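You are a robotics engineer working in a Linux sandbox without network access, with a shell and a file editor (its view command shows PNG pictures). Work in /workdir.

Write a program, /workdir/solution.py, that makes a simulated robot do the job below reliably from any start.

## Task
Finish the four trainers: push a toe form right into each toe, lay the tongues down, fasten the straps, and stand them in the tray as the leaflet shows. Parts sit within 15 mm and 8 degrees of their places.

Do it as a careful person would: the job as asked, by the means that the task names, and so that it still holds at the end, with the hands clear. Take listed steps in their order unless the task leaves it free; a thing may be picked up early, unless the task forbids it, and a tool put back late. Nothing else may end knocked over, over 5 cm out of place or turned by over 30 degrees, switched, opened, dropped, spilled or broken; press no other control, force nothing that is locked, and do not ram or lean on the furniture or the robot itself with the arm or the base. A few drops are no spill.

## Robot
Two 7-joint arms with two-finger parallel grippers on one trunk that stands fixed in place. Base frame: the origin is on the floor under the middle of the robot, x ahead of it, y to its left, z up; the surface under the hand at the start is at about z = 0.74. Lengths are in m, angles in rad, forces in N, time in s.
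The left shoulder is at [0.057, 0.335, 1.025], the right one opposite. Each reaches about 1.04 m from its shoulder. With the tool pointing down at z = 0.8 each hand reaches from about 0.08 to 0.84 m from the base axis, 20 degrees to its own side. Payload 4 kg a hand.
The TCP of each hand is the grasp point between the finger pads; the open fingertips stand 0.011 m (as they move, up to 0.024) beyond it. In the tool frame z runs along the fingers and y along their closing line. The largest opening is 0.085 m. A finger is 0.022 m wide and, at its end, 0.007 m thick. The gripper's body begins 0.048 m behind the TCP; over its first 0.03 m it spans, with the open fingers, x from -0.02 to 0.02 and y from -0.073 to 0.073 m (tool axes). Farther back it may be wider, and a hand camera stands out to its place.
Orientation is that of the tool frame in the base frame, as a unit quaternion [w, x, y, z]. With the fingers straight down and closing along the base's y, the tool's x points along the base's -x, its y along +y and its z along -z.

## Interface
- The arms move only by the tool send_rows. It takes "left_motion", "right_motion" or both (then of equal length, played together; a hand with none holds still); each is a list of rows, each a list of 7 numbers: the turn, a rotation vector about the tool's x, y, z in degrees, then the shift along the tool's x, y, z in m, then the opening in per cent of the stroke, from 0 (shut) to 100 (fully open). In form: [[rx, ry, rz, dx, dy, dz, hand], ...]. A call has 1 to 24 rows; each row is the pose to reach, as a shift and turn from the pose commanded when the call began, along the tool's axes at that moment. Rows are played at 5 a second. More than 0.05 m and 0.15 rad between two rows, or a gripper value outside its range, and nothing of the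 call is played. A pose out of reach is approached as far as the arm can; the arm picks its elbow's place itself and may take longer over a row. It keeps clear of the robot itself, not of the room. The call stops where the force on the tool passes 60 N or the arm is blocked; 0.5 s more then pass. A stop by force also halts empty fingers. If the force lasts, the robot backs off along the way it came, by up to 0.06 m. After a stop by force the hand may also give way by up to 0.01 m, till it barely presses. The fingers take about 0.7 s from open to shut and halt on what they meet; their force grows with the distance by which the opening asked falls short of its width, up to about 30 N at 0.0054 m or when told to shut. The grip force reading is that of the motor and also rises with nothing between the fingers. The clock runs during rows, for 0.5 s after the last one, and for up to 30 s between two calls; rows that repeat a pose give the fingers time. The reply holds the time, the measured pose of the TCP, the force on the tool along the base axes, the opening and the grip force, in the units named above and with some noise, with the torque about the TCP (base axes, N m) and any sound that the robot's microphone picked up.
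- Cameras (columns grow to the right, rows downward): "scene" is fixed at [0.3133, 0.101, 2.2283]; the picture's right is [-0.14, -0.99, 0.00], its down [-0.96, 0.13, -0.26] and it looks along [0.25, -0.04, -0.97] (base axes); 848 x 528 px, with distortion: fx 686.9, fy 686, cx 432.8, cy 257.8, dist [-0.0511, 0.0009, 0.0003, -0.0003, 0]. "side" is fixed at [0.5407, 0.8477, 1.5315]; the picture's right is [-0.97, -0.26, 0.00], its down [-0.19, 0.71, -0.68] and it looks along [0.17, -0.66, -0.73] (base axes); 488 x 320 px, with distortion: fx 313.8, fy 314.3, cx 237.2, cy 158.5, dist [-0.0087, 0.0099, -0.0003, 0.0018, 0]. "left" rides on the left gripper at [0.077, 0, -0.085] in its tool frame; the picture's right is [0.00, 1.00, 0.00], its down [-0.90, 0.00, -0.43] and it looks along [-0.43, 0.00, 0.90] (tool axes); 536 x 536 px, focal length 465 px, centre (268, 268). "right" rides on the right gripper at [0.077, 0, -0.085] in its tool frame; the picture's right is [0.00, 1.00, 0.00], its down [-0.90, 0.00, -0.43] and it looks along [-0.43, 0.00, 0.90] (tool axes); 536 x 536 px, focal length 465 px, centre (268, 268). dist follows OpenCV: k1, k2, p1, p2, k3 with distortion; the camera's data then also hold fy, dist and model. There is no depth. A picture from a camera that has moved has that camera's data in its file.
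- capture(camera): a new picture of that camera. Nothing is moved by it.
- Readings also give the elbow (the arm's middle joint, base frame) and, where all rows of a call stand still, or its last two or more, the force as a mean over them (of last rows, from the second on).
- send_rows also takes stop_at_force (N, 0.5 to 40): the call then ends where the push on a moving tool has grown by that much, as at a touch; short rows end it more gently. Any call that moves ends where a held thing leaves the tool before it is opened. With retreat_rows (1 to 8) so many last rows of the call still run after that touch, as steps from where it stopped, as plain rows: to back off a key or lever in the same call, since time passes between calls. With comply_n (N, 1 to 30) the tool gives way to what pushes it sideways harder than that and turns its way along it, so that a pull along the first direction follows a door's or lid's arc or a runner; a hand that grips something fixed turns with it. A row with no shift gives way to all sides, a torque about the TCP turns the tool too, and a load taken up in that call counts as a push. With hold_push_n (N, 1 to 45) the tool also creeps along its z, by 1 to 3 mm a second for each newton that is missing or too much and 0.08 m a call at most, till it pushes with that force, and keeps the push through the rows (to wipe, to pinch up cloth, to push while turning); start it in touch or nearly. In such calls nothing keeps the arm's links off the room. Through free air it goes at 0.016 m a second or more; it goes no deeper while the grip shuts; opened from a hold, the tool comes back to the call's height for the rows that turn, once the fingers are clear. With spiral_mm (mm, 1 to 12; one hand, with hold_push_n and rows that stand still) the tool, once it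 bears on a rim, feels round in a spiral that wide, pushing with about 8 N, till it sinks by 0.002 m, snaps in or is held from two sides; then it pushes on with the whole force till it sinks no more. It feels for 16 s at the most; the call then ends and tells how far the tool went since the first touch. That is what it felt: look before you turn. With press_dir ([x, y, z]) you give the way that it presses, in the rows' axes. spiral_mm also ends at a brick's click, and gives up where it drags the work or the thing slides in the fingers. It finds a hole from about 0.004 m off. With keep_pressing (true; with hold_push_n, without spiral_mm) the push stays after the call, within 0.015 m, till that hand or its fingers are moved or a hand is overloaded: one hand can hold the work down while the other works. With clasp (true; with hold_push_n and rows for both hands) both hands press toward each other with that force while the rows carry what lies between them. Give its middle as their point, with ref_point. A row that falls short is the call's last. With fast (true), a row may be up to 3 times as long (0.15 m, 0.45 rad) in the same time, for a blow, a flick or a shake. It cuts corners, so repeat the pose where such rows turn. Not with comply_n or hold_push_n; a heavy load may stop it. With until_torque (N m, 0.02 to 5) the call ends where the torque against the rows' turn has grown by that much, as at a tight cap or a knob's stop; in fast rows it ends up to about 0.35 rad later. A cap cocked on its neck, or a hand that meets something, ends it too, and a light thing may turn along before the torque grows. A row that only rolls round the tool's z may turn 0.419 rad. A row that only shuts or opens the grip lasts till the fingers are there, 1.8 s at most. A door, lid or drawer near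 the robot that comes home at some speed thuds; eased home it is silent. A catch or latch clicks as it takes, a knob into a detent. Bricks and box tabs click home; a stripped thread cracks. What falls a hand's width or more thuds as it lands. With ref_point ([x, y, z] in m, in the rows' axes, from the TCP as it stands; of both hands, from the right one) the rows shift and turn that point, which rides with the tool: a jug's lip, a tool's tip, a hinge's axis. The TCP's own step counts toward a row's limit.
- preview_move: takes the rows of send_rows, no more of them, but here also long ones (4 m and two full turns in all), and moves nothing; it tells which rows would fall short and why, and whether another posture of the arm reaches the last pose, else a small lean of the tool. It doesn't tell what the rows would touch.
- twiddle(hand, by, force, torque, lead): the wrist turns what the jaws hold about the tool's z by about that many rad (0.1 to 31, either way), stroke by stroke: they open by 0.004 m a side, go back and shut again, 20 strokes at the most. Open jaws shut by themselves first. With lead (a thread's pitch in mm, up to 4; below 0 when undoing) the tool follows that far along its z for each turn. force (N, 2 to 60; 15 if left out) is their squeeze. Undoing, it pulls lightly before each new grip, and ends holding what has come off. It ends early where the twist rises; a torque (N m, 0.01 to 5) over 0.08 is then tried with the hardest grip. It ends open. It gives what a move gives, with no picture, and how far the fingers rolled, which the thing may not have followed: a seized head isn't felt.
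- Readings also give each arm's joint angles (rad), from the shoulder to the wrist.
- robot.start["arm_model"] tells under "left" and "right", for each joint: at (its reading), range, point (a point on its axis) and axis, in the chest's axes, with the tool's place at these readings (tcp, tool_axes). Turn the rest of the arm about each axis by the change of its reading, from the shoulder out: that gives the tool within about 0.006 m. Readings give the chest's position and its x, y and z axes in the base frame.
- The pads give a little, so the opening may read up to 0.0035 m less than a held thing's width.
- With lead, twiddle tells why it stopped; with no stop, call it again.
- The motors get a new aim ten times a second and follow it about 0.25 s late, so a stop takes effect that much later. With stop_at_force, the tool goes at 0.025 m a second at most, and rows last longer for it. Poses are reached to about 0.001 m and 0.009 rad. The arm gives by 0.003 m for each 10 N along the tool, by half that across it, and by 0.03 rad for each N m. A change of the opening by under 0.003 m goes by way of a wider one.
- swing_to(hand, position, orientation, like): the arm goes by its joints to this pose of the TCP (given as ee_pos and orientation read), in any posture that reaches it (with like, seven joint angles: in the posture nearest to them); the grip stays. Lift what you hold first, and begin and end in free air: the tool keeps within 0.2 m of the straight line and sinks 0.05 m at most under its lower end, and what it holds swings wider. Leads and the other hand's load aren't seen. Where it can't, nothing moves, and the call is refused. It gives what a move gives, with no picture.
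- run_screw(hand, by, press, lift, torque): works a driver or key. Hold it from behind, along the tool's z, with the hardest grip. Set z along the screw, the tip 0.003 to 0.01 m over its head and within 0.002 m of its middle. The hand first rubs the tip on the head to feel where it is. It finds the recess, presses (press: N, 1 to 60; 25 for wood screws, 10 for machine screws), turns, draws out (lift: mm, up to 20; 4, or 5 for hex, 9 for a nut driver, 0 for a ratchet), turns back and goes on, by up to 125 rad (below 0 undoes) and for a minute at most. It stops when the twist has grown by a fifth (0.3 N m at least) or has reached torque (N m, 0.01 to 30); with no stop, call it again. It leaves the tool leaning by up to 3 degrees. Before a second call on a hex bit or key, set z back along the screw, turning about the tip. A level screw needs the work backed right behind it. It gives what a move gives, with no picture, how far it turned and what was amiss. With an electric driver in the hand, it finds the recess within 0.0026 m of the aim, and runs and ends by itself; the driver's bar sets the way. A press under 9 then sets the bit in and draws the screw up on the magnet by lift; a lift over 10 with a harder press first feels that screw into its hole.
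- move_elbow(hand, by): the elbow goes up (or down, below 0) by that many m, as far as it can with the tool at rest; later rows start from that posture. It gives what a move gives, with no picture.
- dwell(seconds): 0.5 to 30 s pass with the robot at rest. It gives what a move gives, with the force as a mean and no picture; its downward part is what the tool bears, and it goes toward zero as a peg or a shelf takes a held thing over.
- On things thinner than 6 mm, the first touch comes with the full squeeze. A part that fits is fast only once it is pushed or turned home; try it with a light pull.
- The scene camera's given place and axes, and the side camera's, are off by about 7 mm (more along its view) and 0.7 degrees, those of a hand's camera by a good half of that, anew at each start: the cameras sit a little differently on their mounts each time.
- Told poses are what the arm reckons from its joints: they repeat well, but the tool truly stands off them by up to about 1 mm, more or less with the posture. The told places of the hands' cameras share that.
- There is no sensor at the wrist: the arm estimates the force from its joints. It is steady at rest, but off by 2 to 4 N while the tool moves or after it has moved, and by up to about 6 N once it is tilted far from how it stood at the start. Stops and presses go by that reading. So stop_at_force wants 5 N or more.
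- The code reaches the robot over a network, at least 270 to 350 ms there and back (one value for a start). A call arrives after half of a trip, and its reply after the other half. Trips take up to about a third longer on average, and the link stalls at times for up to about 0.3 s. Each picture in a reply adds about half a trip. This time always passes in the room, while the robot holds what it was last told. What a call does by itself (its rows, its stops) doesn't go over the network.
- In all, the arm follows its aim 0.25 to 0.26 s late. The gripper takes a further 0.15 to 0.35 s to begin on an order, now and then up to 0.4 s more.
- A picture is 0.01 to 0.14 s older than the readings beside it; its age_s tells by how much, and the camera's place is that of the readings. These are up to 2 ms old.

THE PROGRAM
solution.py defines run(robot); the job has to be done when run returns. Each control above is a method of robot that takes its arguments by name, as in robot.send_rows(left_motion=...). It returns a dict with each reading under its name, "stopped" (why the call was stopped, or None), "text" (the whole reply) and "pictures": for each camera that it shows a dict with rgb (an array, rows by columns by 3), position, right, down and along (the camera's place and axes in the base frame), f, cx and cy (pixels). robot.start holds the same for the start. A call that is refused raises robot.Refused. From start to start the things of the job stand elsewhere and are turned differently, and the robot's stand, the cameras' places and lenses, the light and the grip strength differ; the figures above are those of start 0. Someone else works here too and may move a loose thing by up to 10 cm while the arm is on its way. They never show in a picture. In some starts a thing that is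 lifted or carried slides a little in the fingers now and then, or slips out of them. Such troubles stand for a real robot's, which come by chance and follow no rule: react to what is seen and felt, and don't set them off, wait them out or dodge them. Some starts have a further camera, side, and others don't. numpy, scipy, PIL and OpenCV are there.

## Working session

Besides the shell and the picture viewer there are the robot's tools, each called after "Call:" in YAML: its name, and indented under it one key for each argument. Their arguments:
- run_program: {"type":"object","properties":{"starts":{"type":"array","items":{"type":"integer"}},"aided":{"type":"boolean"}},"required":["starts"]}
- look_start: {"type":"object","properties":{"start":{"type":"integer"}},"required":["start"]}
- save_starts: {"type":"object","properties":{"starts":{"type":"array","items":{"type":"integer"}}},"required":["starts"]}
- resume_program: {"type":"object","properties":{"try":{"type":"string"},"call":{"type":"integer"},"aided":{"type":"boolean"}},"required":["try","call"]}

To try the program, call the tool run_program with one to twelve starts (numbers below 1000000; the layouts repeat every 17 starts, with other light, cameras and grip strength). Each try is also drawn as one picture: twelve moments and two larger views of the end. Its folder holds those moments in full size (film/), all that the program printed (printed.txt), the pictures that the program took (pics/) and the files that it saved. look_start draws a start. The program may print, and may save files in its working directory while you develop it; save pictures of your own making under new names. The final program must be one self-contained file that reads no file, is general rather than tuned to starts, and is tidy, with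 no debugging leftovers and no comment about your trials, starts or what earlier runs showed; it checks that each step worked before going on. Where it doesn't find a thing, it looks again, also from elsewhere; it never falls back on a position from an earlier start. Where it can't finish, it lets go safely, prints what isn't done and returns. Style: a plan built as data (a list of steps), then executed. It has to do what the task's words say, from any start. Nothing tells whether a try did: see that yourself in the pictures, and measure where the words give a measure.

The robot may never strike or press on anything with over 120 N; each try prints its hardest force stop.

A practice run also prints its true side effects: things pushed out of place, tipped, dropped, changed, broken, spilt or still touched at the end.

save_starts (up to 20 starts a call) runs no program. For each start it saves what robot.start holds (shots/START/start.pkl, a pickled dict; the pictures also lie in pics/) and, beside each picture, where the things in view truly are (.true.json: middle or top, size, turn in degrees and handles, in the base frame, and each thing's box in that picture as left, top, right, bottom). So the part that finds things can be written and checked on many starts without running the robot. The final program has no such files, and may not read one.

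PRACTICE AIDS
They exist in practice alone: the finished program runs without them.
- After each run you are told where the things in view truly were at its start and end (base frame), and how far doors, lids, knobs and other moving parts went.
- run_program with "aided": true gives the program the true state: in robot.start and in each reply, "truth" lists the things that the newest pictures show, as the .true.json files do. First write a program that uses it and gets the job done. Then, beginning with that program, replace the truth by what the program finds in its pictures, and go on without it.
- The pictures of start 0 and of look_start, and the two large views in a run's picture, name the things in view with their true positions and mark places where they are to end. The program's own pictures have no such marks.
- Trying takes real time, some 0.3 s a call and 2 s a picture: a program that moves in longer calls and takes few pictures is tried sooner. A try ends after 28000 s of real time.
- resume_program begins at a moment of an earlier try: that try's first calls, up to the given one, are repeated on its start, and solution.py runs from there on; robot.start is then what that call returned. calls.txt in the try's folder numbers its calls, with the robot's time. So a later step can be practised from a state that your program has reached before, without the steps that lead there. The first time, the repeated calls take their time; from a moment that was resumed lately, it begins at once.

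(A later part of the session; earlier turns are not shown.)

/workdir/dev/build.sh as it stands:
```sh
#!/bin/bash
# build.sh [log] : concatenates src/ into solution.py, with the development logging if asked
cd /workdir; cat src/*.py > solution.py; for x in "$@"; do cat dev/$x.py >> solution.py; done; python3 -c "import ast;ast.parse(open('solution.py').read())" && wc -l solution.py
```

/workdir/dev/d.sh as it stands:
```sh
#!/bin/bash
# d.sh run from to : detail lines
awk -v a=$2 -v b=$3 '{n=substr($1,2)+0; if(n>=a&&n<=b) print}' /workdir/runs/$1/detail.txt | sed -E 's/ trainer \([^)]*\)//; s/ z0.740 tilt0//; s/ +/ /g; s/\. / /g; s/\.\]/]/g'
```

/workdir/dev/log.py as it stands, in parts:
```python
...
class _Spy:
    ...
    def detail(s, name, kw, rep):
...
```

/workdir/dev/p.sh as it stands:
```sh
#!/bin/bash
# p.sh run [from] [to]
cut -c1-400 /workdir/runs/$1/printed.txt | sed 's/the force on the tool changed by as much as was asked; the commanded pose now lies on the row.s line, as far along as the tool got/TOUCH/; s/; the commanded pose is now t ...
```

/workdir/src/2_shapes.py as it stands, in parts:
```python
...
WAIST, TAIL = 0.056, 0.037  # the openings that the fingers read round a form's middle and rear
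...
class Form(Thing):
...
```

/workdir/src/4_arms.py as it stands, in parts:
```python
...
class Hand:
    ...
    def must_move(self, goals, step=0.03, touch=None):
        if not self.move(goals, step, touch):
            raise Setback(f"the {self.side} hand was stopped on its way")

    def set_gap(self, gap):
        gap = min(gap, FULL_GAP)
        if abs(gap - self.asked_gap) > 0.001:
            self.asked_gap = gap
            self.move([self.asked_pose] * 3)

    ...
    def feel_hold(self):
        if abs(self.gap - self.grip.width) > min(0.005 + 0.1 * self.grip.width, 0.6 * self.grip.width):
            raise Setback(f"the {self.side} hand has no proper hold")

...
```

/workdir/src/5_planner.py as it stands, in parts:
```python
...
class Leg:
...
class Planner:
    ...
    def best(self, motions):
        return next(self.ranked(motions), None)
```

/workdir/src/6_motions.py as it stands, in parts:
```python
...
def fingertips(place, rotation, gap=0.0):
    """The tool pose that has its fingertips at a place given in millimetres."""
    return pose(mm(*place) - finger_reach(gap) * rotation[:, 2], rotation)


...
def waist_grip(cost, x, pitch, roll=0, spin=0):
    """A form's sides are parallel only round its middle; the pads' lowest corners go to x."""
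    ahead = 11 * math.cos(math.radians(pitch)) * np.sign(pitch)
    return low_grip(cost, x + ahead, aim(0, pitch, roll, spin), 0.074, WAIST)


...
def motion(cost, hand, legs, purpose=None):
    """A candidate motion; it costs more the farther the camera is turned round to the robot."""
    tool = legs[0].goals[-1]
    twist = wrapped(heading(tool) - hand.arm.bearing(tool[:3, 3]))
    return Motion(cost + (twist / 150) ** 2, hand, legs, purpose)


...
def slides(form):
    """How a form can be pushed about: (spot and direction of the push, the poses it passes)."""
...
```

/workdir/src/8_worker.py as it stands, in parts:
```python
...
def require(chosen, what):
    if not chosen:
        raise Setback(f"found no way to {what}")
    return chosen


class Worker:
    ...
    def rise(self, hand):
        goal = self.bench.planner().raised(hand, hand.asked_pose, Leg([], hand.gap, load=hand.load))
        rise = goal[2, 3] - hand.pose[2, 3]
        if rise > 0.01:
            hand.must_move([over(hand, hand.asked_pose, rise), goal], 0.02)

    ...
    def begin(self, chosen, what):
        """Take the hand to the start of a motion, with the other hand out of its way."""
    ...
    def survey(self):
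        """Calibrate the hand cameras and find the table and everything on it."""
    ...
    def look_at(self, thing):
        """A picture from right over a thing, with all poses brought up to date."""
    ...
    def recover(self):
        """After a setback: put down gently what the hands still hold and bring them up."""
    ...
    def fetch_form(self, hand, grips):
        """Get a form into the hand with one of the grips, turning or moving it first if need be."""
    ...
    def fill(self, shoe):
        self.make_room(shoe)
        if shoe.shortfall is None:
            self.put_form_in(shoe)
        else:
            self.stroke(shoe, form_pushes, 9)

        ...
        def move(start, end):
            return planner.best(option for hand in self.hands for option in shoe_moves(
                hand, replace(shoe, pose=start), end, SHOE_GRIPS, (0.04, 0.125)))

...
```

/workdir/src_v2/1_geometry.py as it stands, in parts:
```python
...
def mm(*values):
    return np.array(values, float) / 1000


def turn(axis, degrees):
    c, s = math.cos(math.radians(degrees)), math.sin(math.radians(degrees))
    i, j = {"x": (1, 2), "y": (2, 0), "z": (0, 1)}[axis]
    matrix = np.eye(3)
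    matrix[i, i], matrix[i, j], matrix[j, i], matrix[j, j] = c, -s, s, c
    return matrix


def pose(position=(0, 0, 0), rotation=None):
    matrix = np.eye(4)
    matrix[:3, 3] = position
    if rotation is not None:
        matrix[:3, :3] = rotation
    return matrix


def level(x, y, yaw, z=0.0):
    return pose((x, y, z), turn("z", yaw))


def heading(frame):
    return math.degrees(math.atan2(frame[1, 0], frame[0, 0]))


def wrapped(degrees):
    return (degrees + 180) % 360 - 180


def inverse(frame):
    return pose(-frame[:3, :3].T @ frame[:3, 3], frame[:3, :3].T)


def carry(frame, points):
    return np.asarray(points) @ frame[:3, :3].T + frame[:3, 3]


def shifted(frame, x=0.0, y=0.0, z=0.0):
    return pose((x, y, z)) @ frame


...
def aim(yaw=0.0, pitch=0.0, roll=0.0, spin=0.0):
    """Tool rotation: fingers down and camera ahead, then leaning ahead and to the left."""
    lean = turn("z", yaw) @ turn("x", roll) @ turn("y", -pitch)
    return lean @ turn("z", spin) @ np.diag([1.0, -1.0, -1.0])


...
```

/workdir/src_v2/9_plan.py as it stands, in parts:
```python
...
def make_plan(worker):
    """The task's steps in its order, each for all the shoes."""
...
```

Call:
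run_program:
  starts: [100,101,102,104,105,107,111,12]
  aided: true

```text
start 100: the program ran to its end; ended at 1251 s after 527 calls; force stops 0; side effects: none; picture: runs/019_start100/film.png
truly, at the start (base frame, m): pair tray middle [0.635, 0.075, 0.752], turned 87.0 degrees; blue left trainer middle [0.652, 0.367, 0.793], turned -84.0 degrees; toe form middle [0.965, 0.516, 0.76], turned 110.0 degrees; blue right trainer middle [0.641, 0.495, 0.793], turned -92.0 degrees; toe form middle [0.915, 0.379, 0.76], turned 84.0 degrees; green left trainer middle [0.638, -0.4, 0.793], turned -90.0 degrees; toe form middle [0.901, -0.209, 0.76], turned -125.0 degrees; green right trainer middle [0.652, -0.216, 0.793], turned -96.0 degrees; toe form middle [0.903, -0.379, 0.76], turned -138.0 degrees; green right strap end middle [0.662, -0.139, 0.88], turned to 68.8 degrees (shut 0.0, open 70.0); green right inner collar middle [0.62, -0.185, 0.812], turned to -0.0 degrees (shut 0.0, open 28.0); green right strap middle [0.66, -0.157, 0.824], turned to 86.0 degrees (shut 0.0, open 88.0); blue right strap end middle [0.646, 0.572, 0.88], turned to 68.8 degrees (shut 0.0, open 70.0); green right outer collar middle [0.615, -0.241, 0.812], turned to -0.0 degrees (shut 0.0, open 28.0); green right tongue middle [0.675, -0.219, 0.845], turned to 60.0 degrees (shut 0.0, open 75.0); blue right inner collar middle [0.607, 0.524, 0.812], turned to -0.0 degrees (shut 0.0, open 28.0)
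truly, at the end (base frame, m): pair tray middle [0.635, 0.075, 0.752], turned 87.0 degrees; blue left trainer middle [0.672, 0.37, 0.793], turned -85.0 degrees; toe form middle [0.708, -0.37, 0.783], turned -90.0 degrees; blue right trainer middle [0.661, 0.496, 0.793], turned -92.0 degrees; toe form middle [0.712, 0.494, 0.783], turned -93.0 degrees; green left trainer middle [0.657, -0.37, 0.793], turned -90.0 degrees; toe form middle [0.723, 0.374, 0.783], turned -85.0 degrees; green right trainer middle [0.649, -0.214, 0.793], turned -100.0 degrees; toe form middle [0.635, -0.217, 0.79], turned -97.0 degrees; green left strap end middle [0.66, -0.45, 0.878], turned to 70.0 degrees (shut 0.0, open 70.0); green left outer collar middle [0.622, -0.341, 0.812], turned to -0.0 degrees (shut 0.0, open 28.0); green right outer collar middle [0.61, -0.237, 0.812], turned to -0.0 degrees (shut 0.0, open 28.0); green left inner collar middle [0.623, -0.398, 0.812], turned to -0.0 degrees (shut 0.0, open 28.0); green left tongue middle [0.653, -0.369, 0.82], turned to -0.0 degrees (shut 0.0, open 75.0); green right tongue middle [0.672, -0.219, 0.845], turned to 59.9 degrees (shut 0.0, open 75.0); green left strap middle [0.66, -0.43, 0.824], turned to 87.5 degrees (shut 0.0, open 88.0)
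truly, parts that move: green right strap end turns from 0 (shut) to 70 (open) degrees: 68.8 at the start, 68.8 to 69.1 on the way, 69.1 at the end; green right inner collar turns from 0 (shut) to 28 (open) degrees: -0 at the start, -0 to 13.2 on the way, -0 at the end; green right strap turns from 0 (shut) to 88 (open) degrees: 86 at the start, 86 to 86.4 on the way, 86.4 at the end; blue right strap end turns from 0 (shut) to 70 (open) degrees: 68.8 at the start, -0 to 69.6 on the way, -0 at the end; green right outer collar turns from 0 (shut) to 28 (open) degrees: -0 at the start, -0 to 7.8 on the way, -0 at the end; green right tongue turns from 0 (shut) to 75 (open) degrees: 60 at the start, 59.9 to 60 on the way, 59.9 at the end; blue right inner collar turns from 0 (shut) to 28 (open) degrees: -0 at the start, -0 to 12.7 on the way, -0 at the end; green left outer collar turns from 0 (shut) to 28 (open) degrees: -0 at the start, -0 to 10.2 on the way, -0 at the end
; cpu 80

start 101: the program ran to its end; ended at 534 s after 241 calls; force stops 0; side effects: none; picture: runs/019_start101/film.png
truly, at the start (base frame, m): pair tray middle [0.693, 0.068, 0.752], turned -91.0 degrees; blue left trainer middle [0.684, 0.372, 0.793], turned -87.0 degrees; toe form middle [0.951, 0.55, 0.76], turned -120.0 degrees; blue right trainer middle [0.681, 0.554, 0.793], turned -56.0 degrees; toe form middle [0.883, 0.306, 0.76], turned 171.0 degrees; green left trainer middle [0.686, -0.38, 0.793], turned -78.0 degrees; toe form middle [0.939, -0.192, 0.76], turned -19.0 degrees; green right trainer middle [0.712, -0.242, 0.793], turned -88.0 degrees; toe form middle [0.979, -0.389, 0.76], turned 134.0 degrees; blue left strap end middle [0.691,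 0.295, 0.88], turned to 68.8 degrees (shut 0.0, open 70.0); blue left inner collar middle [0.651, 0.342, 0.812], turned to -0.0 degrees (shut 0.0, open 28.0); blue left strap middle [0.69, 0.313, 0.824], turned to 86.0 degrees (shut 0.0, open 88.0); blue left tongue middle [0.707, 0.374, 0.845], turned to 60.0 degrees (shut 0.0, open 75.0); blue left outer collar middle [0.647, 0.399, 0.812], turned to -0.0 degrees (shut 0.0, open 28.0); green right strap end middle [0.713, -0.165, 0.88], turned to 68.8 degrees (shut 0.0, open 70.0); green right inner collar middle [0.676, -0.216, 0.812], turned to -0.0 degrees (shut 0.0, open 28.0)
truly, at the end (base frame, m): pair tray middle [0.693, 0.068, 0.752], turned -91.0 degrees; blue left trainer middle [0.684, 0.372, 0.793], turned -87.0 degrees; toe form middle [1.059, 0.514, 0.76], turned -97.0 degrees; blue right trainer middle [0.681, 0.554, 0.793], turned -56.0 degrees; toe form middle [0.643, 0.122, 0.765], turned 119.0 degrees; green left trainer middle [0.686, -0.38, 0.793], turned -78.0 degrees; toe form middle [0.939, -0.192, 0.76], turned -19.0 degrees; green right trainer middle [0.712, -0.242, 0.793], turned -88.0 degrees; toe form middle [0.979, -0.389, 0.76], turned 134.0 degrees; blue left strap end middle [0.691, 0.295, 0.88], turned to 68.8 degrees (shut 0.0, open 70.0); blue left strap middle [0.69, 0.313, 0.824], turned to 86.0 degrees (shut 0.0, open 88.0); blue left inner collar middle [0.651, 0.342, 0.812], turned to -0.0 degrees (shut 0.0, open 28.0); blue left tongue middle [0.707, 0.374, 0.845], turned to 60.0 degrees (shut 0.0, open 75.0); blue left outer collar middle [0.647, 0.399, 0.812], turned to -0.0 degrees (shut 0.0, open 28.0); green right strap end middle [0.713, -0.165, 0.88], turned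 to 68.8 degrees (shut 0.0, open 70.0); green left outer collar middle [0.646, -0.359, 0.812], turned to -0.0 degrees (shut 0.0, open 28.0)
truly, parts that move: blue left strap end turns from 0 (shut) to 70 (open) degrees: 68.8 at the start, 68.8 to 68.8 on the way, 68.8 at the end; blue left inner collar turns from 0 (shut) to 28 (open) degrees: -0 at the start, -0 to -0 on the way, -0 at the end; blue left strap turns from 0 (shut) to 88 (open) degrees: 86 at the start, 86 to 86 on the way, 86 at the end; blue left tongue turns from 0 (shut) to 75 (open) degrees: 60 at the start, 60 to 60 on the way, 60 at the end; blue left outer collar turns from 0 (shut) to 28 (open) degrees: -0 at the start, -0 to -0 on the way, -0 at the end; green right strap end turns from 0 (shut) to 70 (open) degrees: 68.8 at the start, 68.8 to 68.8 on the way, 68.8 at the end; green right inner collar turns from 0 (shut) to 28 (open) degrees: -0 at the start, -0 to -0 on the way, -0 at the end; blue right outer collar turns from 0 (shut) to 28 (open) degrees: -0 at the start, -0 to -0 on the way, -0 at the end
; cpu 87

start 102: the program ran to its end; ended at 552 s after 239 calls; force stops 0; side effects: none; picture: runs/019_start102/film.png
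truly, at the start (base frame, m): pair tray middle [0.652, 0.069, 0.752], turned -90.0 degrees; blue left trainer middle [0.635, 0.392, 0.793], turned -86.0 degrees; toe form middle [0.886, 0.482, 0.76], turned -112.0 degrees; blue right trainer middle [0.674, 0.538, 0.793], turned -93.0 degrees; toe form middle [0.879, 0.346, 0.76], turned 72.0 degrees; green left trainer middle [0.643, -0.373, 0.793], turned -89.0 degrees; toe form middle [0.835, -0.153, 0.76], turned -2.0 degrees; green right trainer middle [0.665, -0.233, 0.793], turned -90.0 degrees; toe form middle [0.904, -0.32, 0.76], turned 4.0 degrees; blue left strap end middle [0.643, 0.315, 0.88], turned to 68.8 degrees (shut 0.0, open 70.0); blue left inner collar middle [0.602, 0.362, 0.812], turned to -0.0 degrees (shut 0.0, open 28.0); green right strap end middle [0.668, -0.156, 0.88], turned to 68.8 degrees (shut 0.0, open 70.0); blue left strap middle [0.641, 0.332, 0.824], turned to 86.0 degrees (shut 0.0, open 88.0); blue left outer collar middle [0.599, 0.419, 0.812], turned to -0.0 degrees (shut 0.0, open 28.0); blue left tongue middle [0.659, 0.394, 0.845], turned to 60.0 degrees (shut 0.0, open 75.0); green right inner collar middle [0.63, -0.205, 0.812], turned to -0.0 degrees (shut 0.0, open 28.0)
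truly, at the end (base frame, m): pair tray middle [0.731, 0.066, 0.752], turned -98.0 degrees; blue left trainer middle [0.635, 0.392, 0.793], turned -86.0 degrees; toe form middle [0.886, 0.482, 0.76], turned -112.0 degrees; blue right trainer middle [0.674, 0.538, 0.793], turned -93.0 degrees; toe form middle [0.807, 0.111, 0.765], turned -92.0 degrees; green left trainer middle [0.643, -0.373, 0.793], turned -89.0 degrees; toe form middle [0.863, -0.16, 0.76], turned -5.0 degrees; green right trainer middle [0.665, -0.233, 0.793], turned -90.0 degrees; toe form middle [0.904, -0.32, 0.76], turned 4.0 degrees; blue left strap end middle [0.643, 0.315, 0.88], turned to 68.8 degrees (shut 0.0, open 70.0); blue left strap middle [0.641, 0.332, 0.824], turned to 86.0 degrees (shut 0.0, open 88.0); green right strap end middle [0.668, -0.156, 0.88], turned to 68.8 degrees (shut 0.0, open 70.0); blue left tongue middle [0.659, 0.394, 0.845], turned to 60.0 degrees (shut 0.0, open 75.0); green left strap end middle [0.648, -0.45, 0.88], turned to 68.8 degrees (shut 0.0, open 70.0); blue left inner collar middle [0.602, 0.362, 0.812], turned to -0.0 degrees (shut 0.0, open 28.0); trainer leaflet middle [1.017, 0.063, 0.873], turned -99.0 degrees
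truly, parts that move: blue left strap end turns from 0 (shut) to 70 (open) degrees: 68.8 at the start, 68.8 to 68.8 on the way, 68.8 at the end; blue left inner collar turns from 0 (shut) to 28 (open) degrees: -0 at the start, -0 to -0 on the way, -0 at the end; green right strap end turns from 0 (shut) to 70 (open) degrees: 68.8 at the start, 68.8 to 68.8 on the way, 68.8 at the end; blue left strap turns from 0 (shut) to 88 (open) degrees: 86 at the start, 86 to 86 on the way, 86 at the end; blue left outer collar turns from 0 (shut) to 28 (open) degrees: -0 at the start, -0 to -0 on the way, -0 at the end; blue left tongue turns from 0 (shut) to 75 (open) degrees: 60 at the start, 60 to 60 on the way, 60 at the end; green right inner collar turns from 0 (shut) to 28 (open) degrees: -0 at the start, -0 to -0 on the way, -0 at the end; green left strap end turns from 0 (shut) to 70 (open) degrees: 68.8 at the start, 68.8 to 68.8 on the way, 68.8 at the end
; cpu 35

start 104: the program ran to its end; ended at 1101 s after 453 calls; force stops 0; side effects: none; picture: runs/019_start104/film.png
truly, at the start (base frame, m): pair tray middle [0.651, 0.089, 0.752], turned -91.0 degrees; blue left trainer middle [0.661, 0.386, 0.793], turned -87.0 degrees; toe form middle [0.848, 0.585, 0.76], turned -87.0 degrees; blue right trainer middle [0.646, 0.547, 0.793], turned -110.0 degrees; toe form middle [0.846, 0.326, 0.76], turned 178.0 degrees; green left trainer middle [0.655, -0.377, 0.793], turned -68.0 degrees; toe form middle [0.85, -0.163, 0.76], turned -3.0 degrees; green right trainer middle [0.637, -0.209, 0.793], turned -97.0 degrees; toe form middle [0.969, -0.263, 0.76], turned -88.0 degrees; green right strap end middle [0.65, -0.133, 0.88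], turned to 68.8 degrees (shut 0.0, open 70.0); green right inner collar middle [0.606, -0.177, 0.812], turned to -0.0 degrees (shut 0.0, open 28.0); green right tongue middle [0.661, -0.213, 0.845], turned to 60.0 degrees (shut 0.0, open 75.0); green right strap middle [0.647, -0.151, 0.824], turned to 86.0 degrees (shut 0.0, open 88.0); green right outer collar middle [0.599, -0.234, 0.812], turned to -0.0 degrees (shut 0.0, open 28.0); green left outer collar middle [0.612, -0.363, 0.812], turned to -0.0 degrees (shut 0.0, open 28.0); green left tongue middle [0.677, -0.368, 0.845], turned to 60.0 degrees (shut 0.0, open 75.0)
truly, at the end (base frame, m): pair tray middle [0.651, 0.089, 0.752], turned -91.0 degrees; blue left trainer middle [0.663, 0.386, 0.793], turned -87.0 degrees; toe form middle [0.713, 0.523, 0.783], turned -111.0 degrees; blue right trainer middle [0.666, 0.541, 0.793], turned -111.0 degrees; toe form middle [0.648, 0.387, 0.802], turned -87.0 degrees; green left trainer middle [0.647, 0.038, 0.798], turned -91.0 degrees; toe form middle [0.698, 0.037, 0.788], turned -91.0 degrees; green right trainer middle [0.648, -0.064, 0.798], turned -91.0 degrees; toe form middle [0.698, -0.065, 0.788], turned -91.0 degrees; blue left strap end middle [0.67, 0.308, 0.879], turned to 69.0 degrees (shut 0.0, open 70.0); blue left inner collar middle [0.63, 0.356, 0.812], turned to -0.0 degrees (shut 0.0, open 28.0); blue left outer collar middle [0.627, 0.413, 0.812], turned to -0.0 degrees (shut 0.0, open 28.0); blue left strap middle [0.669, 0.326, 0.824], turned to 86.2 degrees (shut 0.0, open 88.0); blue left tongue middle [0.687, 0.388, 0.845], turned to 59.9 degrees (shut 0.0, open 75.0); blue right outer collar middle [0.623, 0.525, 0.812], turned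 to -0.0 degrees (shut 0.0, open 28.0); blue right strap end middle [0.657, 0.509, 0.811], turned to -0.0 degrees (shut 0.0, open 70.0)
truly, parts that move: green right strap end turns from 0 (shut) to 70 (open) degrees: 68.8 at the start, -0 to 69.2 on the way, -0 at the end; green right inner collar turns from 0 (shut) to 28 (open) degrees: -0 at the start, -0 to 12.5 on the way, -0 at the end; green right tongue turns from 0 (shut) to 75 (open) degrees: 60 at the start, -0 to 60 on the way, -0 at the end; green right strap turns from 0 (shut) to 88 (open) degrees: 86 at the start, -0 to 86.5 on the way, -0 at the end; green right outer collar turns from 0 (shut) to 28 (open) degrees: -0 at the start, -0 to 7.7 on the way, -0 at the end; green left outer collar turns from 0 (shut) to 28 (open) degrees: -0 at the start, -0 to 8.7 on the way, -0 at the end; green left tongue turns from 0 (shut) to 75 (open) degrees: 60 at the start, -0 to 60 on the way, -0 at the end; shoe box lid turns from 0 (shut) to 125 (open) degrees: -0 at the start, -0 to -0 on the way, -0 at the end
; cpu 48

start 105: the program ran to its end; ended at 677 s after 273 calls; force stops 0; side effects: none; picture: runs/019_start105/film.png
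truly, at the start (base frame, m): pair tray middle [0.661, 0.083, 0.752], turned -90.0 degrees; blue left trainer middle [0.648, 0.397, 0.793], turned -86.0 degrees; toe form middle [0.966, 0.453, 0.76], turned 133.0 degrees; blue right trainer middle [0.628, 0.585, 0.793], turned -73.0 degrees; toe form middle [0.891, 0.305, 0.76], turned -169.0 degrees; green left trainer middle [0.642, -0.363, 0.793], turned -97.0 degrees; toe form middle [0.851, -0.193, 0.76], turned -1.0 degrees; green right trainer middle [0.643, -0.199, 0.793], turned -94.0 degrees; toe form middle [0.886, -0.339, 0.76], turned 127.0 degrees; green right strap end middle [0.651, -0.122, 0.88], turned to 68.8 degrees (shut 0.0, open 70.0); green right inner collar middle [0.61, -0.169, 0.812], turned to -0.0 degrees (shut 0.0, open 28.0); green right tongue middle [0.667, -0.201, 0.845], turned to 60.0 degrees (shut 0.0, open 75.0); green right strap middle [0.649, -0.14, 0.824], turned to 86.0 degrees (shut 0.0, open 88.0); green right outer collar middle [0.607, -0.226, 0.812], turned to -0.0 degrees (shut 0.0, open 28.0); blue left strap end middle [0.657, 0.32, 0.88], turned to 68.8 degrees (shut 0.0, open 70.0); blue left inner collar middle [0.616, 0.367, 0.812], turned to -0.0 degrees (shut 0.0, open 28.0)
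truly, at the end (base frame, m): pair tray middle [0.703, 0.083, 0.752], turned -85.0 degrees; blue left trainer middle [0.648, 0.397, 0.793], turned -86.0 degrees; toe form middle [0.768, 0.129, 0.765], turned -97.0 degrees; blue right trainer middle [0.628, 0.585, 0.793], turned -73.0 degrees; toe form middle [0.891, 0.305, 0.76], turned -169.0 degrees; green left trainer middle [0.642, -0.363, 0.793], turned -97.0 degrees; toe form middle [0.851, -0.193, 0.76], turned -1.0 degrees; green right trainer middle [0.643, -0.199, 0.793], turned -94.0 degrees; toe form middle [0.886, -0.339, 0.76], turned 127.0 degrees; blue left strap end middle [0.657, 0.32, 0.88], turned to 68.8 degrees (shut 0.0, open 70.0); blue left strap middle [0.655, 0.338, 0.824], turned to 86.0 degrees (shut 0.0, open 88.0); green right strap end middle [0.651, -0.122, 0.88], turned to 68.8 degrees (shut 0.0, open 70.0); blue left inner collar middle [0.616, 0.367, 0.812], turned to -0.0 degrees (shut 0.0, open 28.0); blue left tongue middle [0.672, 0.399, 0.845], turned to 60.0 degrees (shut 0.0, open 75.0); green left strap end middle [0.635, -0.44, 0.88], turned to 68.8 degrees (shut 0.0, open 70.0); green right strap middle [0.649, -0.14, 0.824], turned to 86.0 degrees (shut 0.0, open 88.0)
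truly, parts that move: green right strap end turns from 0 (shut) to 70 (open) degrees: 68.8 at the start, 68.8 to 68.8 on the way, 68.8 at the end; green right inner collar turns from 0 (shut) to 28 (open) degrees: -0 at the start, -0 to -0 on the way, -0 at the end; green right tongue turns from 0 (shut) to 75 (open) degrees: 60 at the start, 60 to 60 on the way, 60 at the end; green right strap turns from 0 (shut) to 88 (open) degrees: 86 at the start, 86 to 86 on the way, 86 at the end; green right outer collar turns from 0 (shut) to 28 (open) degrees: -0 at the start, -0 to -0 on the way, -0 at the end; blue left strap end turns from 0 (shut) to 70 (open) degrees: 68.8 at the start, 68.8 to 68.8 on the way, 68.8 at the end; blue left inner collar turns from 0 (shut) to 28 (open) degrees: -0 at the start, -0 to -0 on the way, -0 at the end; blue left strap turns from 0 (shut) to 88 (open) degrees: 86 at the start, 86 to 86 on the way, 86 at the end
; cpu 47

start 107: the program ran to its end; ended at 919 s after 384 calls; force stops 0; side effects: none; picture: runs/019_start107/film.png
truly, at the start (base frame, m): pair tray middle [0.714, 0.081, 0.752], turned -89.0 degrees; blue left trainer middle [0.696, 0.362, 0.793], turned -86.0 degrees; toe form middle [0.977, 0.515, 0.76], turned -78.0 degrees; blue right trainer middle [0.679, 0.487, 0.793], turned -91.0 degrees; toe form middle [0.892, 0.302, 0.76], turned -179.0 degrees; green left trainer middle [0.697, -0.377, 0.793], turned -111.0 degrees; toe form middle [0.879, -0.202, 0.76], turned -4.0 degrees; green right trainer middle [0.688, -0.221, 0.793], turned -96.0 degrees; toe form middle [0.914, -0.356, 0.76], turned 147.0 degrees; green right strap end middle [0.7, -0.144, 0.88], turned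 to 68.8 degrees (shut 0.0, open 70.0); green right outer collar middle [0.651, -0.246, 0.812], turned to -0.0 degrees (shut 0.0, open 28.0); green right inner collar middle [0.657, -0.189, 0.812], turned to -0.0 degrees (shut 0.0, open 28.0); green right tongue middle [0.712, -0.224, 0.845], turned to 60.0 degrees (shut 0.0, open 75.0); green right strap middle [0.698, -0.162, 0.824], turned to 86.0 degrees (shut 0.0, open 88.0); green left outer collar middle [0.675, -0.338, 0.812], turned to -0.0 degrees (shut 0.0, open 28.0); green left inner collar middle [0.655, -0.391, 0.812], turned to -0.0 degrees (shut 0.0, open 28.0)
truly, at the end (base frame, m): pair tray middle [0.714, 0.081, 0.752], turned -89.0 degrees; blue left trainer middle [0.716, 0.364, 0.793], turned -86.0 degrees; toe form middle [0.749, 0.486, 0.783], turned -92.0 degrees; blue right trainer middle [0.699, 0.487, 0.793], turned -92.0 degrees; toe form middle [0.766, 0.367, 0.783], turned -85.0 degrees; green left trainer middle [0.697, -0.377, 0.793], turned -111.0 degrees; toe form middle [0.901, 0.001, 0.751], turned 4.0 degrees; green right trainer middle [0.688, -0.221, 0.793], turned -96.0 degrees; toe form middle [0.711, 0.033, 0.756], turned 89.0 degrees; green right strap end middle [0.7, -0.144, 0.88], turned to 68.8 degrees (shut 0.0, open 70.0); blue left strap end middle [0.724, 0.286, 0.879], turned to 69.3 degrees (shut 0.0, open 70.0); green right strap middle [0.698, -0.162, 0.824], turned to 86.0 degrees (shut 0.0, open 88.0); green right inner collar middle [0.657, -0.189, 0.812], turned to -0.0 degrees (shut 0.0, open 28.0); blue left strap middle [0.722, 0.304, 0.824], turned to 86.6 degrees (shut 0.0, open 88.0); green right tongue middle [0.712, -0.224, 0.845], turned to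 60.0 degrees (shut 0.0, open 75.0); blue left inner collar middle [0.683, 0.334, 0.812], turned to -0.0 degrees (shut 0.0, open 28.0)
truly, parts that move: green right strap end turns from 0 (shut) to 70 (open) degrees: 68.8 at the start, 68.8 to 68.8 on the way, 68.8 at the end; green right outer collar turns from 0 (shut) to 28 (open) degrees: -0 at the start, -0 to -0 on the way, -0 at the end; green right inner collar turns from 0 (shut) to 28 (open) degrees: -0 at the start, -0 to -0 on the way, -0 at the end; green right tongue turns from 0 (shut) to 75 (open) degrees: 60 at the start, 60 to 60 on the way, 60 at the end; green right strap turns from 0 (shut) to 88 (open) degrees: 86 at the start, 86 to 86 on the way, 86 at the end; green left outer collar turns from 0 (shut) to 28 (open) degrees: -0 at the start, -0 to -0 on the way, -0 at the end; green left inner collar turns from 0 (shut) to 28 (open) degrees: -0 at the start, -0 to -0 on the way, -0 at the end; green left strap end turns from 0 (shut) to 70 (open) degrees: 68.8 at the start, 68.8 to 68.8 on the way, 68.8 at the end
; cpu 59

start 111: the program ran to its end; ended at 735 s after 297 calls; force stops 0; side effects: none; picture: runs/019_start111/film.png
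truly, at the start (base frame, m): pair tray middle [0.641, 0.069, 0.752], turned -90.0 degrees; blue left trainer middle [0.656, 0.365, 0.793], turned -93.0 degrees; toe form middle [0.895, 0.553, 0.76], turned 80.0 degrees; blue right trainer middle [0.644, 0.607, 0.793], turned -24.0 degrees; toe form middle [0.843, 0.325, 0.76], turned 177.0 degrees; green left trainer middle [0.654, -0.352, 0.793], turned -103.0 degrees; toe form middle [0.848, -0.147, 0.76], turned 4.0 degrees; green right trainer middle [0.65, -0.212, 0.793], turned -86.0 degrees; toe form middle [0.84, -0.377, 0.76], turned -3.0 degrees; blue left strap end middle [0.655, 0.288, 0.88], turned to 68.8 degrees (shut 0.0, open 70.0); blue left strap middle [0.656, 0.305, 0.824], turned to 86.0 degrees (shut 0.0, open 88.0); blue left inner collar middle [0.62, 0.339, 0.812], turned to -0.0 degrees (shut 0.0, open 28.0); blue left tongue middle [0.68, 0.364, 0.845], turned to 60.0 degrees (shut 0.0, open 75.0); green right strap end middle [0.648, -0.135, 0.88], turned to 68.8 degrees (shut 0.0, open 70.0); blue left outer collar middle [0.623, 0.396, 0.812], turned to -0.0 degrees (shut 0.0, open 28.0); green right inner collar middle [0.613, -0.187, 0.812], turned to -0.0 degrees (shut 0.0, open 28.0)
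truly, at the end (base frame, m): pair tray middle [0.641, 0.069, 0.752], turned -90.0 degrees; blue left trainer middle [0.656, 0.365, 0.793], turned -93.0 degrees; toe form middle [0.661, 0.122, 0.756], turned -89.0 degrees; blue right trainer middle [0.684, 0.694, 0.793], turned -27.0 degrees; toe form middle [0.699, 0.719, 0.782], turned -28.0 degrees; green left trainer middle [0.654, -0.352, 0.793], turned -103.0 degrees; toe form middle [0.848, -0.147, 0.76], turned 4.0 degrees; green right trainer middle [0.65, -0.212, 0.793], turned -86.0 degrees; toe form middle [0.84, -0.377, 0.76], turned -3.0 degrees; blue left strap end middle [0.658, 0.339, 0.886], turned to 47.1 degrees (shut 0.0, open 70.0); blue left strap middle [0.656, 0.318, 0.832], turned to 58.9 degrees (shut 0.0, open 88.0); green right strap end middle [0.648, -0.135, 0.88], turned to 68.8 degrees (shut 0.0, open 70.0); blue left inner collar middle [0.62, 0.339, 0.812], turned to -0.0 degrees (shut 0.0, open 28.0); blue left tongue middle [0.68, 0.364, 0.845], turned to 60.1 degrees (shut 0.0, open 75.0); green left strap end middle [0.638, -0.428, 0.88], turned to 68.8 degrees (shut 0.0, open 70.0); green right strap middle [0.649, -0.153, 0.824], turned to 86.0 degrees (shut 0.0, open 88.0)
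truly, parts that move: blue left strap end turns from 0 (shut) to 70 (open) degrees: 68.8 at the start, 47.1 to 68.8 on the way, 47.1 at the end; blue left strap turns from 0 (shut) to 88 (open) degrees: 86 at the start, 58.9 to 86 on the way, 58.9 at the end; blue left inner collar turns from 0 (shut) to 28 (open) degrees: -0 at the start, -0 to -0 on the way, -0 at the end; blue left tongue turns from 0 (shut) to 75 (open) degrees: 60 at the start, 60 to 60.1 on the way, 60.1 at the end; green right strap end turns from 0 (shut) to 70 (open) degrees: 68.8 at the start, 68.8 to 68.8 on the way, 68.8 at the end; blue left outer collar turns from 0 (shut) to 28 (open) degrees: -0 at the start, -0 to -0 on the way, -0 at the end; green right inner collar turns from 0 (shut) to 28 (open) degrees: -0 at the start, -0 to -0 on the way, -0 at the end; green left strap end turns from 0 (shut) to 70 (open) degrees: 68.8 at the start, 68.8 to 68.8 on the way, 68.8 at the end
; cpu 53

start 12: the program ran to its end; ended at 1080 s after 472 calls; force stops 0; side effects: none; picture: runs/019_start12/film.png
truly, at the start (base frame, m): pair tray middle [0.648, 0.081, 0.752], turned -86.0 degrees; blue left trainer middle [0.633, 0.384, 0.793], turned -89.0 degrees; toe form middle [0.895, 0.481, 0.76], turned 95.0 degrees; blue right trainer middle [0.655, 0.543, 0.793], turned -81.0 degrees; toe form middle [0.843, 0.291, 0.76], turned 179.0 degrees; green left trainer middle [0.665, -0.417, 0.793], turned -62.0 degrees; toe form middle [0.877, -0.185, 0.76], turned -175.0 degrees; green right trainer middle [0.661, -0.245, 0.793], turned -91.0 degrees; toe form middle [0.851, -0.359, 0.76], turned 174.0 degrees; green right strap end middle [0.666, -0.168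, 0.88], turned to 68.8 degrees (shut 0.0, open 70.0); blue left strap end middle [0.638, 0.307, 0.88], turned to 68.8 degrees (shut 0.0, open 70.0); green right inner collar middle [0.627, -0.217, 0.812], turned to -0.0 degrees (shut 0.0, open 28.0); green right strap middle [0.665, -0.186, 0.824], turned to 86.0 degrees (shut 0.0, open 88.0); blue left inner collar middle [0.599, 0.356, 0.812], turned to -0.0 degrees (shut 0.0, open 28.0); green right tongue middle [0.685, -0.247, 0.845], turned to 60.0 degrees (shut 0.0, open 75.0); green right outer collar middle [0.626, -0.274, 0.812], turned to -0.0 degrees (shut 0.0, open 28.0)
truly, at the end (base frame, m): pair tray middle [0.648, 0.081, 0.752], turned -86.0 degrees; blue left trainer middle [0.652, 0.382, 0.793], turned -88.0 degrees; toe form middle [0.725, 0.555, 0.783], turned -81.0 degrees; blue right trainer middle [0.675, 0.545, 0.793], turned -80.0 degrees; toe form middle [0.705, 0.385, 0.783], turned -99.0 degrees; green left trainer middle [0.664, -0.374, 0.793], turned -88.0 degrees; toe form middle [0.596, 0.129, 0.765], turned 124.0 degrees; green right trainer middle [0.662, -0.245, 0.793], turned -91.0 degrees; toe form middle [0.653, -0.246, 0.797], turned -91.0 degrees; blue left strap end middle [0.657, 0.33, 0.887], turned to 57.9 degrees (shut 0.0, open 70.0); blue left strap middle [0.656, 0.329, 0.829], turned to 72.4 degrees (shut 0.0, open 88.0); blue left inner collar middle [0.618, 0.353, 0.812], turned to -0.0 degrees (shut 0.0, open 28.0); blue left tongue middle [0.676, 0.384, 0.845], turned to 60.0 degrees (shut 0.0, open 75.0); blue left outer collar middle [0.617, 0.41, 0.812], turned to -0.0 degrees (shut 0.0, open 28.0); green left strap end middle [0.669, -0.445, 0.882], turned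 to 66.2 degrees (shut 0.0, open 70.0); green right strap end middle [0.666, -0.167, 0.879], turned to 68.9 degrees (shut 0.0, open 70.0)
truly, parts that move: green right strap end turns from 0 (shut) to 70 (open) degrees: 68.8 at the start, 68.8 to 68.9 on the way, 68.9 at the end; blue left strap end turns from 0 (shut) to 70 (open) degrees: 68.8 at the start, 57.7 to 68.8 on the way, 57.9 at the end; green right inner collar turns from 0 (shut) to 28 (open) degrees: -0 at the start, -0 to 10.8 on the way, -0 at the end; green right strap turns from 0 (shut) to 88 (open) degrees: 86 at the start, 86 to 86.2 on the way, 86.2 at the end; blue left inner collar turns from 0 (shut) to 28 (open) degrees: -0 at the start, -0 to 9.3 on the way, -0 at the end; green right tongue turns from 0 (shut) to 75 (open) degrees: 60 at the start, 60 to 60 on the way, 60 at the end; green right outer collar turns from 0 (shut) to 28 (open) degrees: -0 at the start, -0 to 9.2 on the way, -0 at the end; blue left strap turns from 0 (shut) to 88 (open) degrees: 86 at the start, 72.1 to 86 on the way, 72.4 at the end
 cpu 116
```

```bash
cd /workdir; for s in 102 105; do echo == $s; dev/p.sh 019_start$s 1 42 | cut -c1-170; done
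```

```text
== 102
#16 t36 read_label
  #21 saw blue right (0.674,0.540,-3) err(-0.1,1.6,-0.3) T/S [60.0, 86.0] = None 0 0
#21 t66 put_form_in blue right
  #23 saw form (0.878,0.347,162) err(-0.8,0.8,0.2)
#23 t71 pick_form form [left cost 0.3 at [0.88  0.346 0.815] yaw -18 tilt 20 roll -0]
   #30 row 5 (left hand): the held thing left the tool [0.0, 1.0, 1.5]
      INHAND #30 t87 pick_form:1534 l [0.88  0.347 0.798] g0.0 F[0.0, 1.0, 1.5] inhand [ -6.   3. -33.] dtilt -0 dyaw 9
toe form in the blue right: the left hand was stopped on its way
#30 t87 recover
#33 t93 search form
  #38 saw blue right (0.674,0.539,-3) err(-0.1,1.4,-0.4) T/S [60.0, 86.0] = None 0 0
#38 t102 put_form_in blue right
  #40 saw form (0.882,0.343,171) err(-0.9,0.5,-0.3)
#40 t107 pick_form form [left cost 0.3 at [0.884 0.342 0.815] yaw -9 tilt 20 roll -0]
      INHAND #47 t123 pick_form:1534 l [0.883 0.342 0.815] g48.1 F[0.8, 0.5, 0.6] inhand [ -2.  -0. -15.] dtilt -0 dyaw 1
#47 t123 set_form_down [left cost 2.8 at [0.601 0.019 0.805] yaw -180 tilt 20 roll -0]
      INHAND #48 t129 begin:1389 l [0.624 0.045 0.814] g48.1 F[0.6, 0.4, -1.2] inhand [-2.  1. -9.] dtilt -0 dyaw -0
   #51 row 7 (left hand): TOUCH [0.9, 0.6, 1.7]
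  #57 saw form (0.599,0.020,0) err(-1.0,1.3,-0.6) z0.745 tilt0
#57 t152 pick_form form [left cost 0.9 at [0.545 0.02  0.821] yaw 0 tilt 46 roll 0]
   #64 row 4 (left hand): the held thing left the tool [1.4, 1.8, 0.3]
      INHAND #64 t166 pick_form:1534 l [0.544 0.02  0.794] g0.0 F[1.4, 1.8, 0.3] inhand [ 50.   7. -23.] dtilt -0 dyaw -9
toe form in the blue right: the left hand was stopped on its way
#64 t166 recover
#67 t172 search form
  #72 saw blue right (0.674,0.539,-3) err(-0.1,1.4,-0.4) T/S [60.0, 86.0] = None 0 0
#72 t185 put_form_in blue right
  #75 saw form (0.650,0.026,-10) err(1.2,-1.3,-0.6) z0.745 tilt0
#75 t193 pick_form form [left cost 1.2 at [0.659 0.022 0.822] yaw -11 tilt 11 roll -5]
      INHAND #83 t215 pick_form:1534 l [0.659 0.022 0.822] g48.1 F[0.3, 1.6, -1.6] inhand [ -2.  -0. -12.] dtilt 5 dyaw 0
#83 t215 set_form_down [left cost 0.8 at [0.663 0.119 0.807] yaw -1 tilt 11 roll -5]
      INHAND #84 t217 begin:1389 l [0.663 0.12  0.808] g48.1 F[0.1, 1.2, -0.1] inhand [-2.  1. -4.] dtilt 6 dyaw 0
   #86 row 7 (left hand): TOUCH [0.6, 1.5, 2.0]
  #92 saw form (0.651,0.122,0) err(-0.6,1.1,0.3) z0.745 tilt0
#92 t230 pick_form form [left cost 0.5 at [0.597 0.122 0.821] yaw 0 tilt 46 roll 0]
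   #99 row 4 (left hand): the held thing left the tool [-0.4, 2.1, 1.6]
      INHAND #99 t244 pick_form:1534 l [0.597 0.122 0.789] g0.0 F[-0.4, 2.1, 1.6] inhand [ 71.   7. -18.] dtilt -0 dyaw -18
toe form in the blue right: the left hand was stopped on its way
#99 t244 recover
#102 t250 search form
  #107 saw blue right (0.674,0.540,-4) err(0.4,1.7,-0.6) T/S [60.0, 86.0] = None 0 0
#107 t263 put_form_in blue right
== 105
#34 t83 read_label
  #39 saw blue right (0.629,0.586,17) err(0.9,1.2,0.4) T/S [60.0, 86.0] = None 0 0
#39 t115 put_form_in blue right
  #41 saw form (0.966,0.452,-136) err(0.1,-0.7,0.9)
#41 t120 pick_form form [left cost 2.3 at [0.962 0.45  0.817] yaw 50 tilt 50 roll 5]
#48 t138 set_form_down [left cost 7.5 at [0.607 0.135 0.807] yaw 36 tilt 50 roll 5]
   #51 row 8 (left hand): TOUCH [-0.7, 1.0, 1.9]
  #57 saw form (0.613,0.137,-151) err(2.6,-0.4,0.3) z0.745 tilt0
#57 t157 pick_form form [left cost 0.7 at [0.604 0.132 0.819] yaw 29 tilt 10 roll 0]
#64 t175 set_form_down [left cost 2.0 at [0.67  0.027 0.804] yaw -180 tilt 10 roll 0]
  #74 saw form (0.662,0.026,-1) err(0.9,-1.6,-1.1) z0.745 tilt0
#74 t211 pick_form form [left cost 0.9 at [0.607 0.028 0.821] yaw -1 tilt 46 roll 0]
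   #81 row 5 (left hand): the held thing left the tool [-0.4, 3.5, 0.3]
      INHAND #81 t225 pick_form:1534 l [0.607 0.028 0.805] g0.0 F[-0.4, 3.5, 0.3] inhand [ 28.   2. -34.] dtilt -0 dyaw 1
toe form in the blue right: the left hand was stopped on its way
#81 t225 recover
#84 t231 search form
  #89 saw blue right (0.629,0.586,17) err(0.8,1.4,0.2) T/S [60.0, 86.0] = None 0 0
#89 t245 put_form_in blue right
  #92 saw form (0.688,0.029,0) err(-1.9,1.2,0.2) z0.745 tilt0
#92 t254 pick_form form [left cost 0.8 at [0.634 0.029 0.821] yaw 0 tilt 46 roll 0]
   #100 row 4 (left hand): the held thing left the tool [-0.5, 1.2, 5.8]
      INHAND #100 t273 pick_form:1534 l [0.634 0.028 0.792] g17.3 F[-0.5, 1.2, 5.8] inhand [ 15.   1. -21.] dtilt -0 dyaw -0
toe form in the blue right: the left hand was stopped on its way
#100 t273 recover
   #102 row 2 (left hand): TOUCH [-2.5, 3.0, 4.0]
#104 t281 search form
  #109 saw blue right (0.629,0.586,17) err(0.8,1.4,0.2) T/S [60.0, 86.0] = None 0 0
#109 t294 put_form_in blue right
  #112 saw form (0.707,0.031,1) err(-1.3,1.2,0.5) z0.745 tilt0
#112 t303 pick_form form [left cost 1.1 at [0.652 0.031 0.821] yaw 1 tilt 46 roll 0]
   #120 row 4 (left hand): the held thing left the tool [-1.2, 3.9, 12.1]
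      INHAND #120 t322 pick_form:1534 l [0.654 0.029 0.797] g13.2 F[-1.2, 3.9, 12.1] inhand [ 16.   1. -27.] dtilt -1 dyaw -0
toe form in the blue right: the left hand was stopped on its way
#120 t322 recover
      #122 TRUE MOVE toe form0 [0.725 0.031 0.765] -> [0.731 0.031 0.765] yaw -90.0 tilt 0
   #122 row 3 (left hand): TOUCH [-0.8, 2.4, 1.0]
      INHAND #122 t325 recover:1518 l [0.653 0.03  0.798] g0.0 F[-0.8, 2.4, 1.0] inhand [ 23.   1. -27.] dtilt -1 dyaw -0
#124 t330 search form
  #129 saw blue right (0.629,0.586,18) err(0.9,1.1,0.6) T/S [60.0, 86.0] = None 0 0
#129 t343 put_form_in blue right
  #132 saw form (0.730,0.031,2) err(-0.8,1.0,-0.0) z0.745 tilt0
```

```bash
cd /workdir && cat > dev/picks.py <<'E'
import sys,re,glob
for d in sorted(glob.glob(f'/workdir/runs/{sys.argv[1]}_start*')):
    out=[]; cur=None
    for l in open(d+'/detail.txt'):
        m=re.match(r'#(\d+) t\d+ (\w+):(\d+) (\w) \[.*?\] g([\d.]+)',l)
        n,fn,line,h,g=m.groups(); g=float(g)
        if 'inhand' in l and fn!='move_shoe':
            if cur is None: cur=[f'#{n}{h}',prev]; out.append(cur)
            if abs(g-cur[-1])>0.7: cur.append(g)
        else: cur=None
        prev=g
    print(d.split('_start')[1],' '.join(c[0]+':'+'>'.join(f'{x:.0f}' for x in c[1:]) for c in out))
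E
python3 dev/picks.py 019; dev/d.sh 019_start105 78 81; dev/d.sh 019_start105 96 100
```

```text
100 #48l:56 #65l:56 #81l:38 #116l:55>0 #134l:56 #179l:37 #215r:37>0 #233r:37 #316l:54>53 #333r:38
101 #40l:54>53 #182l:34>0 #201l:34>14>0 #219l:34>11>0
102 #30l:54>0 #47l:52>48 #64l:34>0 #83l:53>48 #99l:34>0 #116l:54>48 #132l:32>0 #149l:32>0 #166l:32>0 #183l:36>0 #202l:36>0 #219l:36>0 #236l:36>0
104 #30l:56 #47l:38 #94l:54 #111l:37 #189r:37 #236r:56 #253r:37
105 #48l:55>54 #64l:56 #81l:37>0 #100l:36>17>14 #120l:36>13>0 #140l:37>17>0 #159l:36>0 #178l:36>14>0 #197l:37>0 #218l:36>0 #237l:54 #253l:38>0 #270l:38>0
107 #30l:37 #108l:56 #124l:37 #172r:54>53 #188r:38>0 #218r:54 #256l:54>53 #276r:37>0 #365l:58
111 #46l:54>53 #63l:36>0 #119l:54>53 #137r:56 #154l:36>30>28 #215l:58 #232l:16
12 #31l:54>53 #49r:56 #66l:37 #113l:56 #129l:38>0 #178r:56 #339r:50 #356r:37
#79 t221 pick_form:1529 l [0.607 0.028 0.771] g64.0 F[0.4, 0.8, 1.7]
#80 t223 pick_form:1531 l [0.608 0.027 0.772] g36.7 F[-0.4, 2.3, 2.6]
#81 t225 pick_form:1534 l [0.607 0.028 0.805] g0.0 F[-0.4, 3.5, 0.3] inhand [ 28 2 -34] dtilt -0 dyaw 1
#96 t266 pick_form:1527 l [0.634 0.029 0.821] g64.0 F[-0.1, 3.4, -0.1]
#98 t269 pick_form:1529 l [0.634 0.03 0.771] g64.0 F[1.2, 2.4, -0.3]
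#99 t271 pick_form:1531 l [0.634 0.029 0.772] g35.5 F[1.2, 3.6, 1.3]
#100 t273 pick_form:1534 l [0.634 0.028 0.792] g17.3 F[-0.5, 1.2, 5.8] inhand [ 15 1 -21] dtilt -0 dyaw -0
```

```bash
cd /workdir
cat > dev/x2.py <<'E'


# ---- experiment: waist grip, steep entry, release at a lower dip
np.set_printoptions(precision=1, suppress=True, linewidth=200)
TAIL_GRIPS = [waist_grip(abs(pitch - 50) / 15, -7, pitch) for pitch in (50, 45, 40)]
NOMINAL_HOLD = Form(inverse(TAIL_GRIPS[0].tool))
def form_at(shoe, x, z, dip): return shoe.pose @ pose(mm(x, 0, z), turn('y', dip)) @ pose(mm(7, 0, -2.5))
def insertions(hand, shoe, load):
    P = lambda *a: form_at(shoe, *a) @ inverse(load.pose)
    yield motion(0, hand, [Leg([P(-90, 192, 58), P(-72, 162, 58)], WAIST, shoe, load), Leg([P(-30, 95, 58)], WAIST, shoe)])
def _state(hand, shoe):
    tr = hand.robot.truth; t = [t for t in tr if t['name'] == str(shoe)][0]; T = level(*t['centre'][:2], t['yaw'] + 90, 0.74)
    f = min((f for f in tr if f['name'] == 'toe form'), key=lambda f: math.dist(f['centre'], np.array(t['centre']) + (0, 0, .03)))
    c = carry(inverse(T), f['centre']) * 1000; d = carry(inverse(shoe.pose), t['centre']) * 1000
    col = [round(k['now']) for k in tr if k['name'].startswith(str(shoe)[:-7]) and 'collar' in k['name']]
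    return c, f['tilt'], '(%.0f,%.0f,%.0f t%d y%.0f c%s s%.0f,%.0f g%.0f)' % (*c, f['tilt'], wrapped(f['yaw'] + 90 - heading(T)), '/'.join(map(str, col)), d[0], d[1], hand.gap * 1000)
_count = [0]
def put_form_in(self, shoe):
    hand = require(self.best(insertions, shoe, NOMINAL_HOLD), 'reach').hand
    self.fetch_form(hand, TAIL_GRIPS)
    _, (hover, *legs) = self.begin(self.best(insertions, shoe, hand.load, hands=[hand]), 'reach')
    hand.must_move(hover); hand.feel_hold()
    k = _count[0]; _count[0] += 1
    try: variant(self, hand, shoe, k, lambda w: print('  X', w, _state(hand, shoe)[2]))
    finally: hand.load, shoe.shortfall = None, math.inf
    self.rise(hand)
Worker.put_form_in = put_form_in
def _run(robot):
    worker = Worker(robot); worker.survey()
    for step in make_plan(worker)[:4]:
        for _ in range(4):
            try:
                worker.bench.missing.clear()
                if step.shoe.shortfall is None: worker.look_at(step.shoe); worker.fill(step.shoe)
            except Setback as e: print(e); worker.recover()
E
cat > dev/x3.py <<'E'
def variant(W, hand, shoe, k, say):
    D, X = [(40, -38), (33, -42), (46, -34), (26, -46)][k % 4]
    P = lambda *a: form_at(shoe, *a) @ inverse(hand.load.pose)
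    tip = lambda x, z, p=0: shoe.pose @ fingertips((x, 0, z), aim(pitch=p), hand.asked_gap)
    hand.move([P(-30, 95, 58)], 0.005, touch=8); say(f'D{D} down')
    hand.move([P(-30.5, 92.5, 52), P(X, 92.5, D)], 0.005, touch=8); say('turn')
    hand.load = None; hand.set_gap(0.064); hand.move([hand.asked_pose] * 3); say('open')
    c, t, _ = _state(hand, shoe); g = c + turn('y', t) @ (-38, 0, -8)
    hand.move([tip(g[0], max(g[2], 92), 5)], 0.008); hand.set_gap(0.038); say('fork')
    for p in ((-41, 102, 5), (-39, 89, 9), (-36, 85, 12)):
        if p[1] < max(g[2], 92): hand.move([tip(*p)], 0.005, touch=10); say(str(p[1]))
    hand.set_gap(0.046); hand.move([tip(-45, 135, 12)], 0.008); say('away')
    hand.set_gap(0); hand.move([tip(-72, 135)]); hand.move([tip(-72, 56), tip(-57, 50), tip(2, 50)], 0.005, touch=9); say('push')
    hand.move([shifted(hand.asked_pose, z=0.03)], 0.01)
E
dev/build.sh log x2 x3
cat > dev/xs.sh <<'E'
#!/bin/bash
for d in /workdir/runs/$1_start*; do echo "== ${d##*start}"; grep -E '^  X|Traceback|Error' $d/printed.txt | sed 's/^  X //' | tr '\n' ' ' | sed -E 's/ ([A-Z][-0-9,]+ )/\n\1/g'; echo; done
E
chmod +x dev/xs.sh
```

```text
1969 solution.py
```

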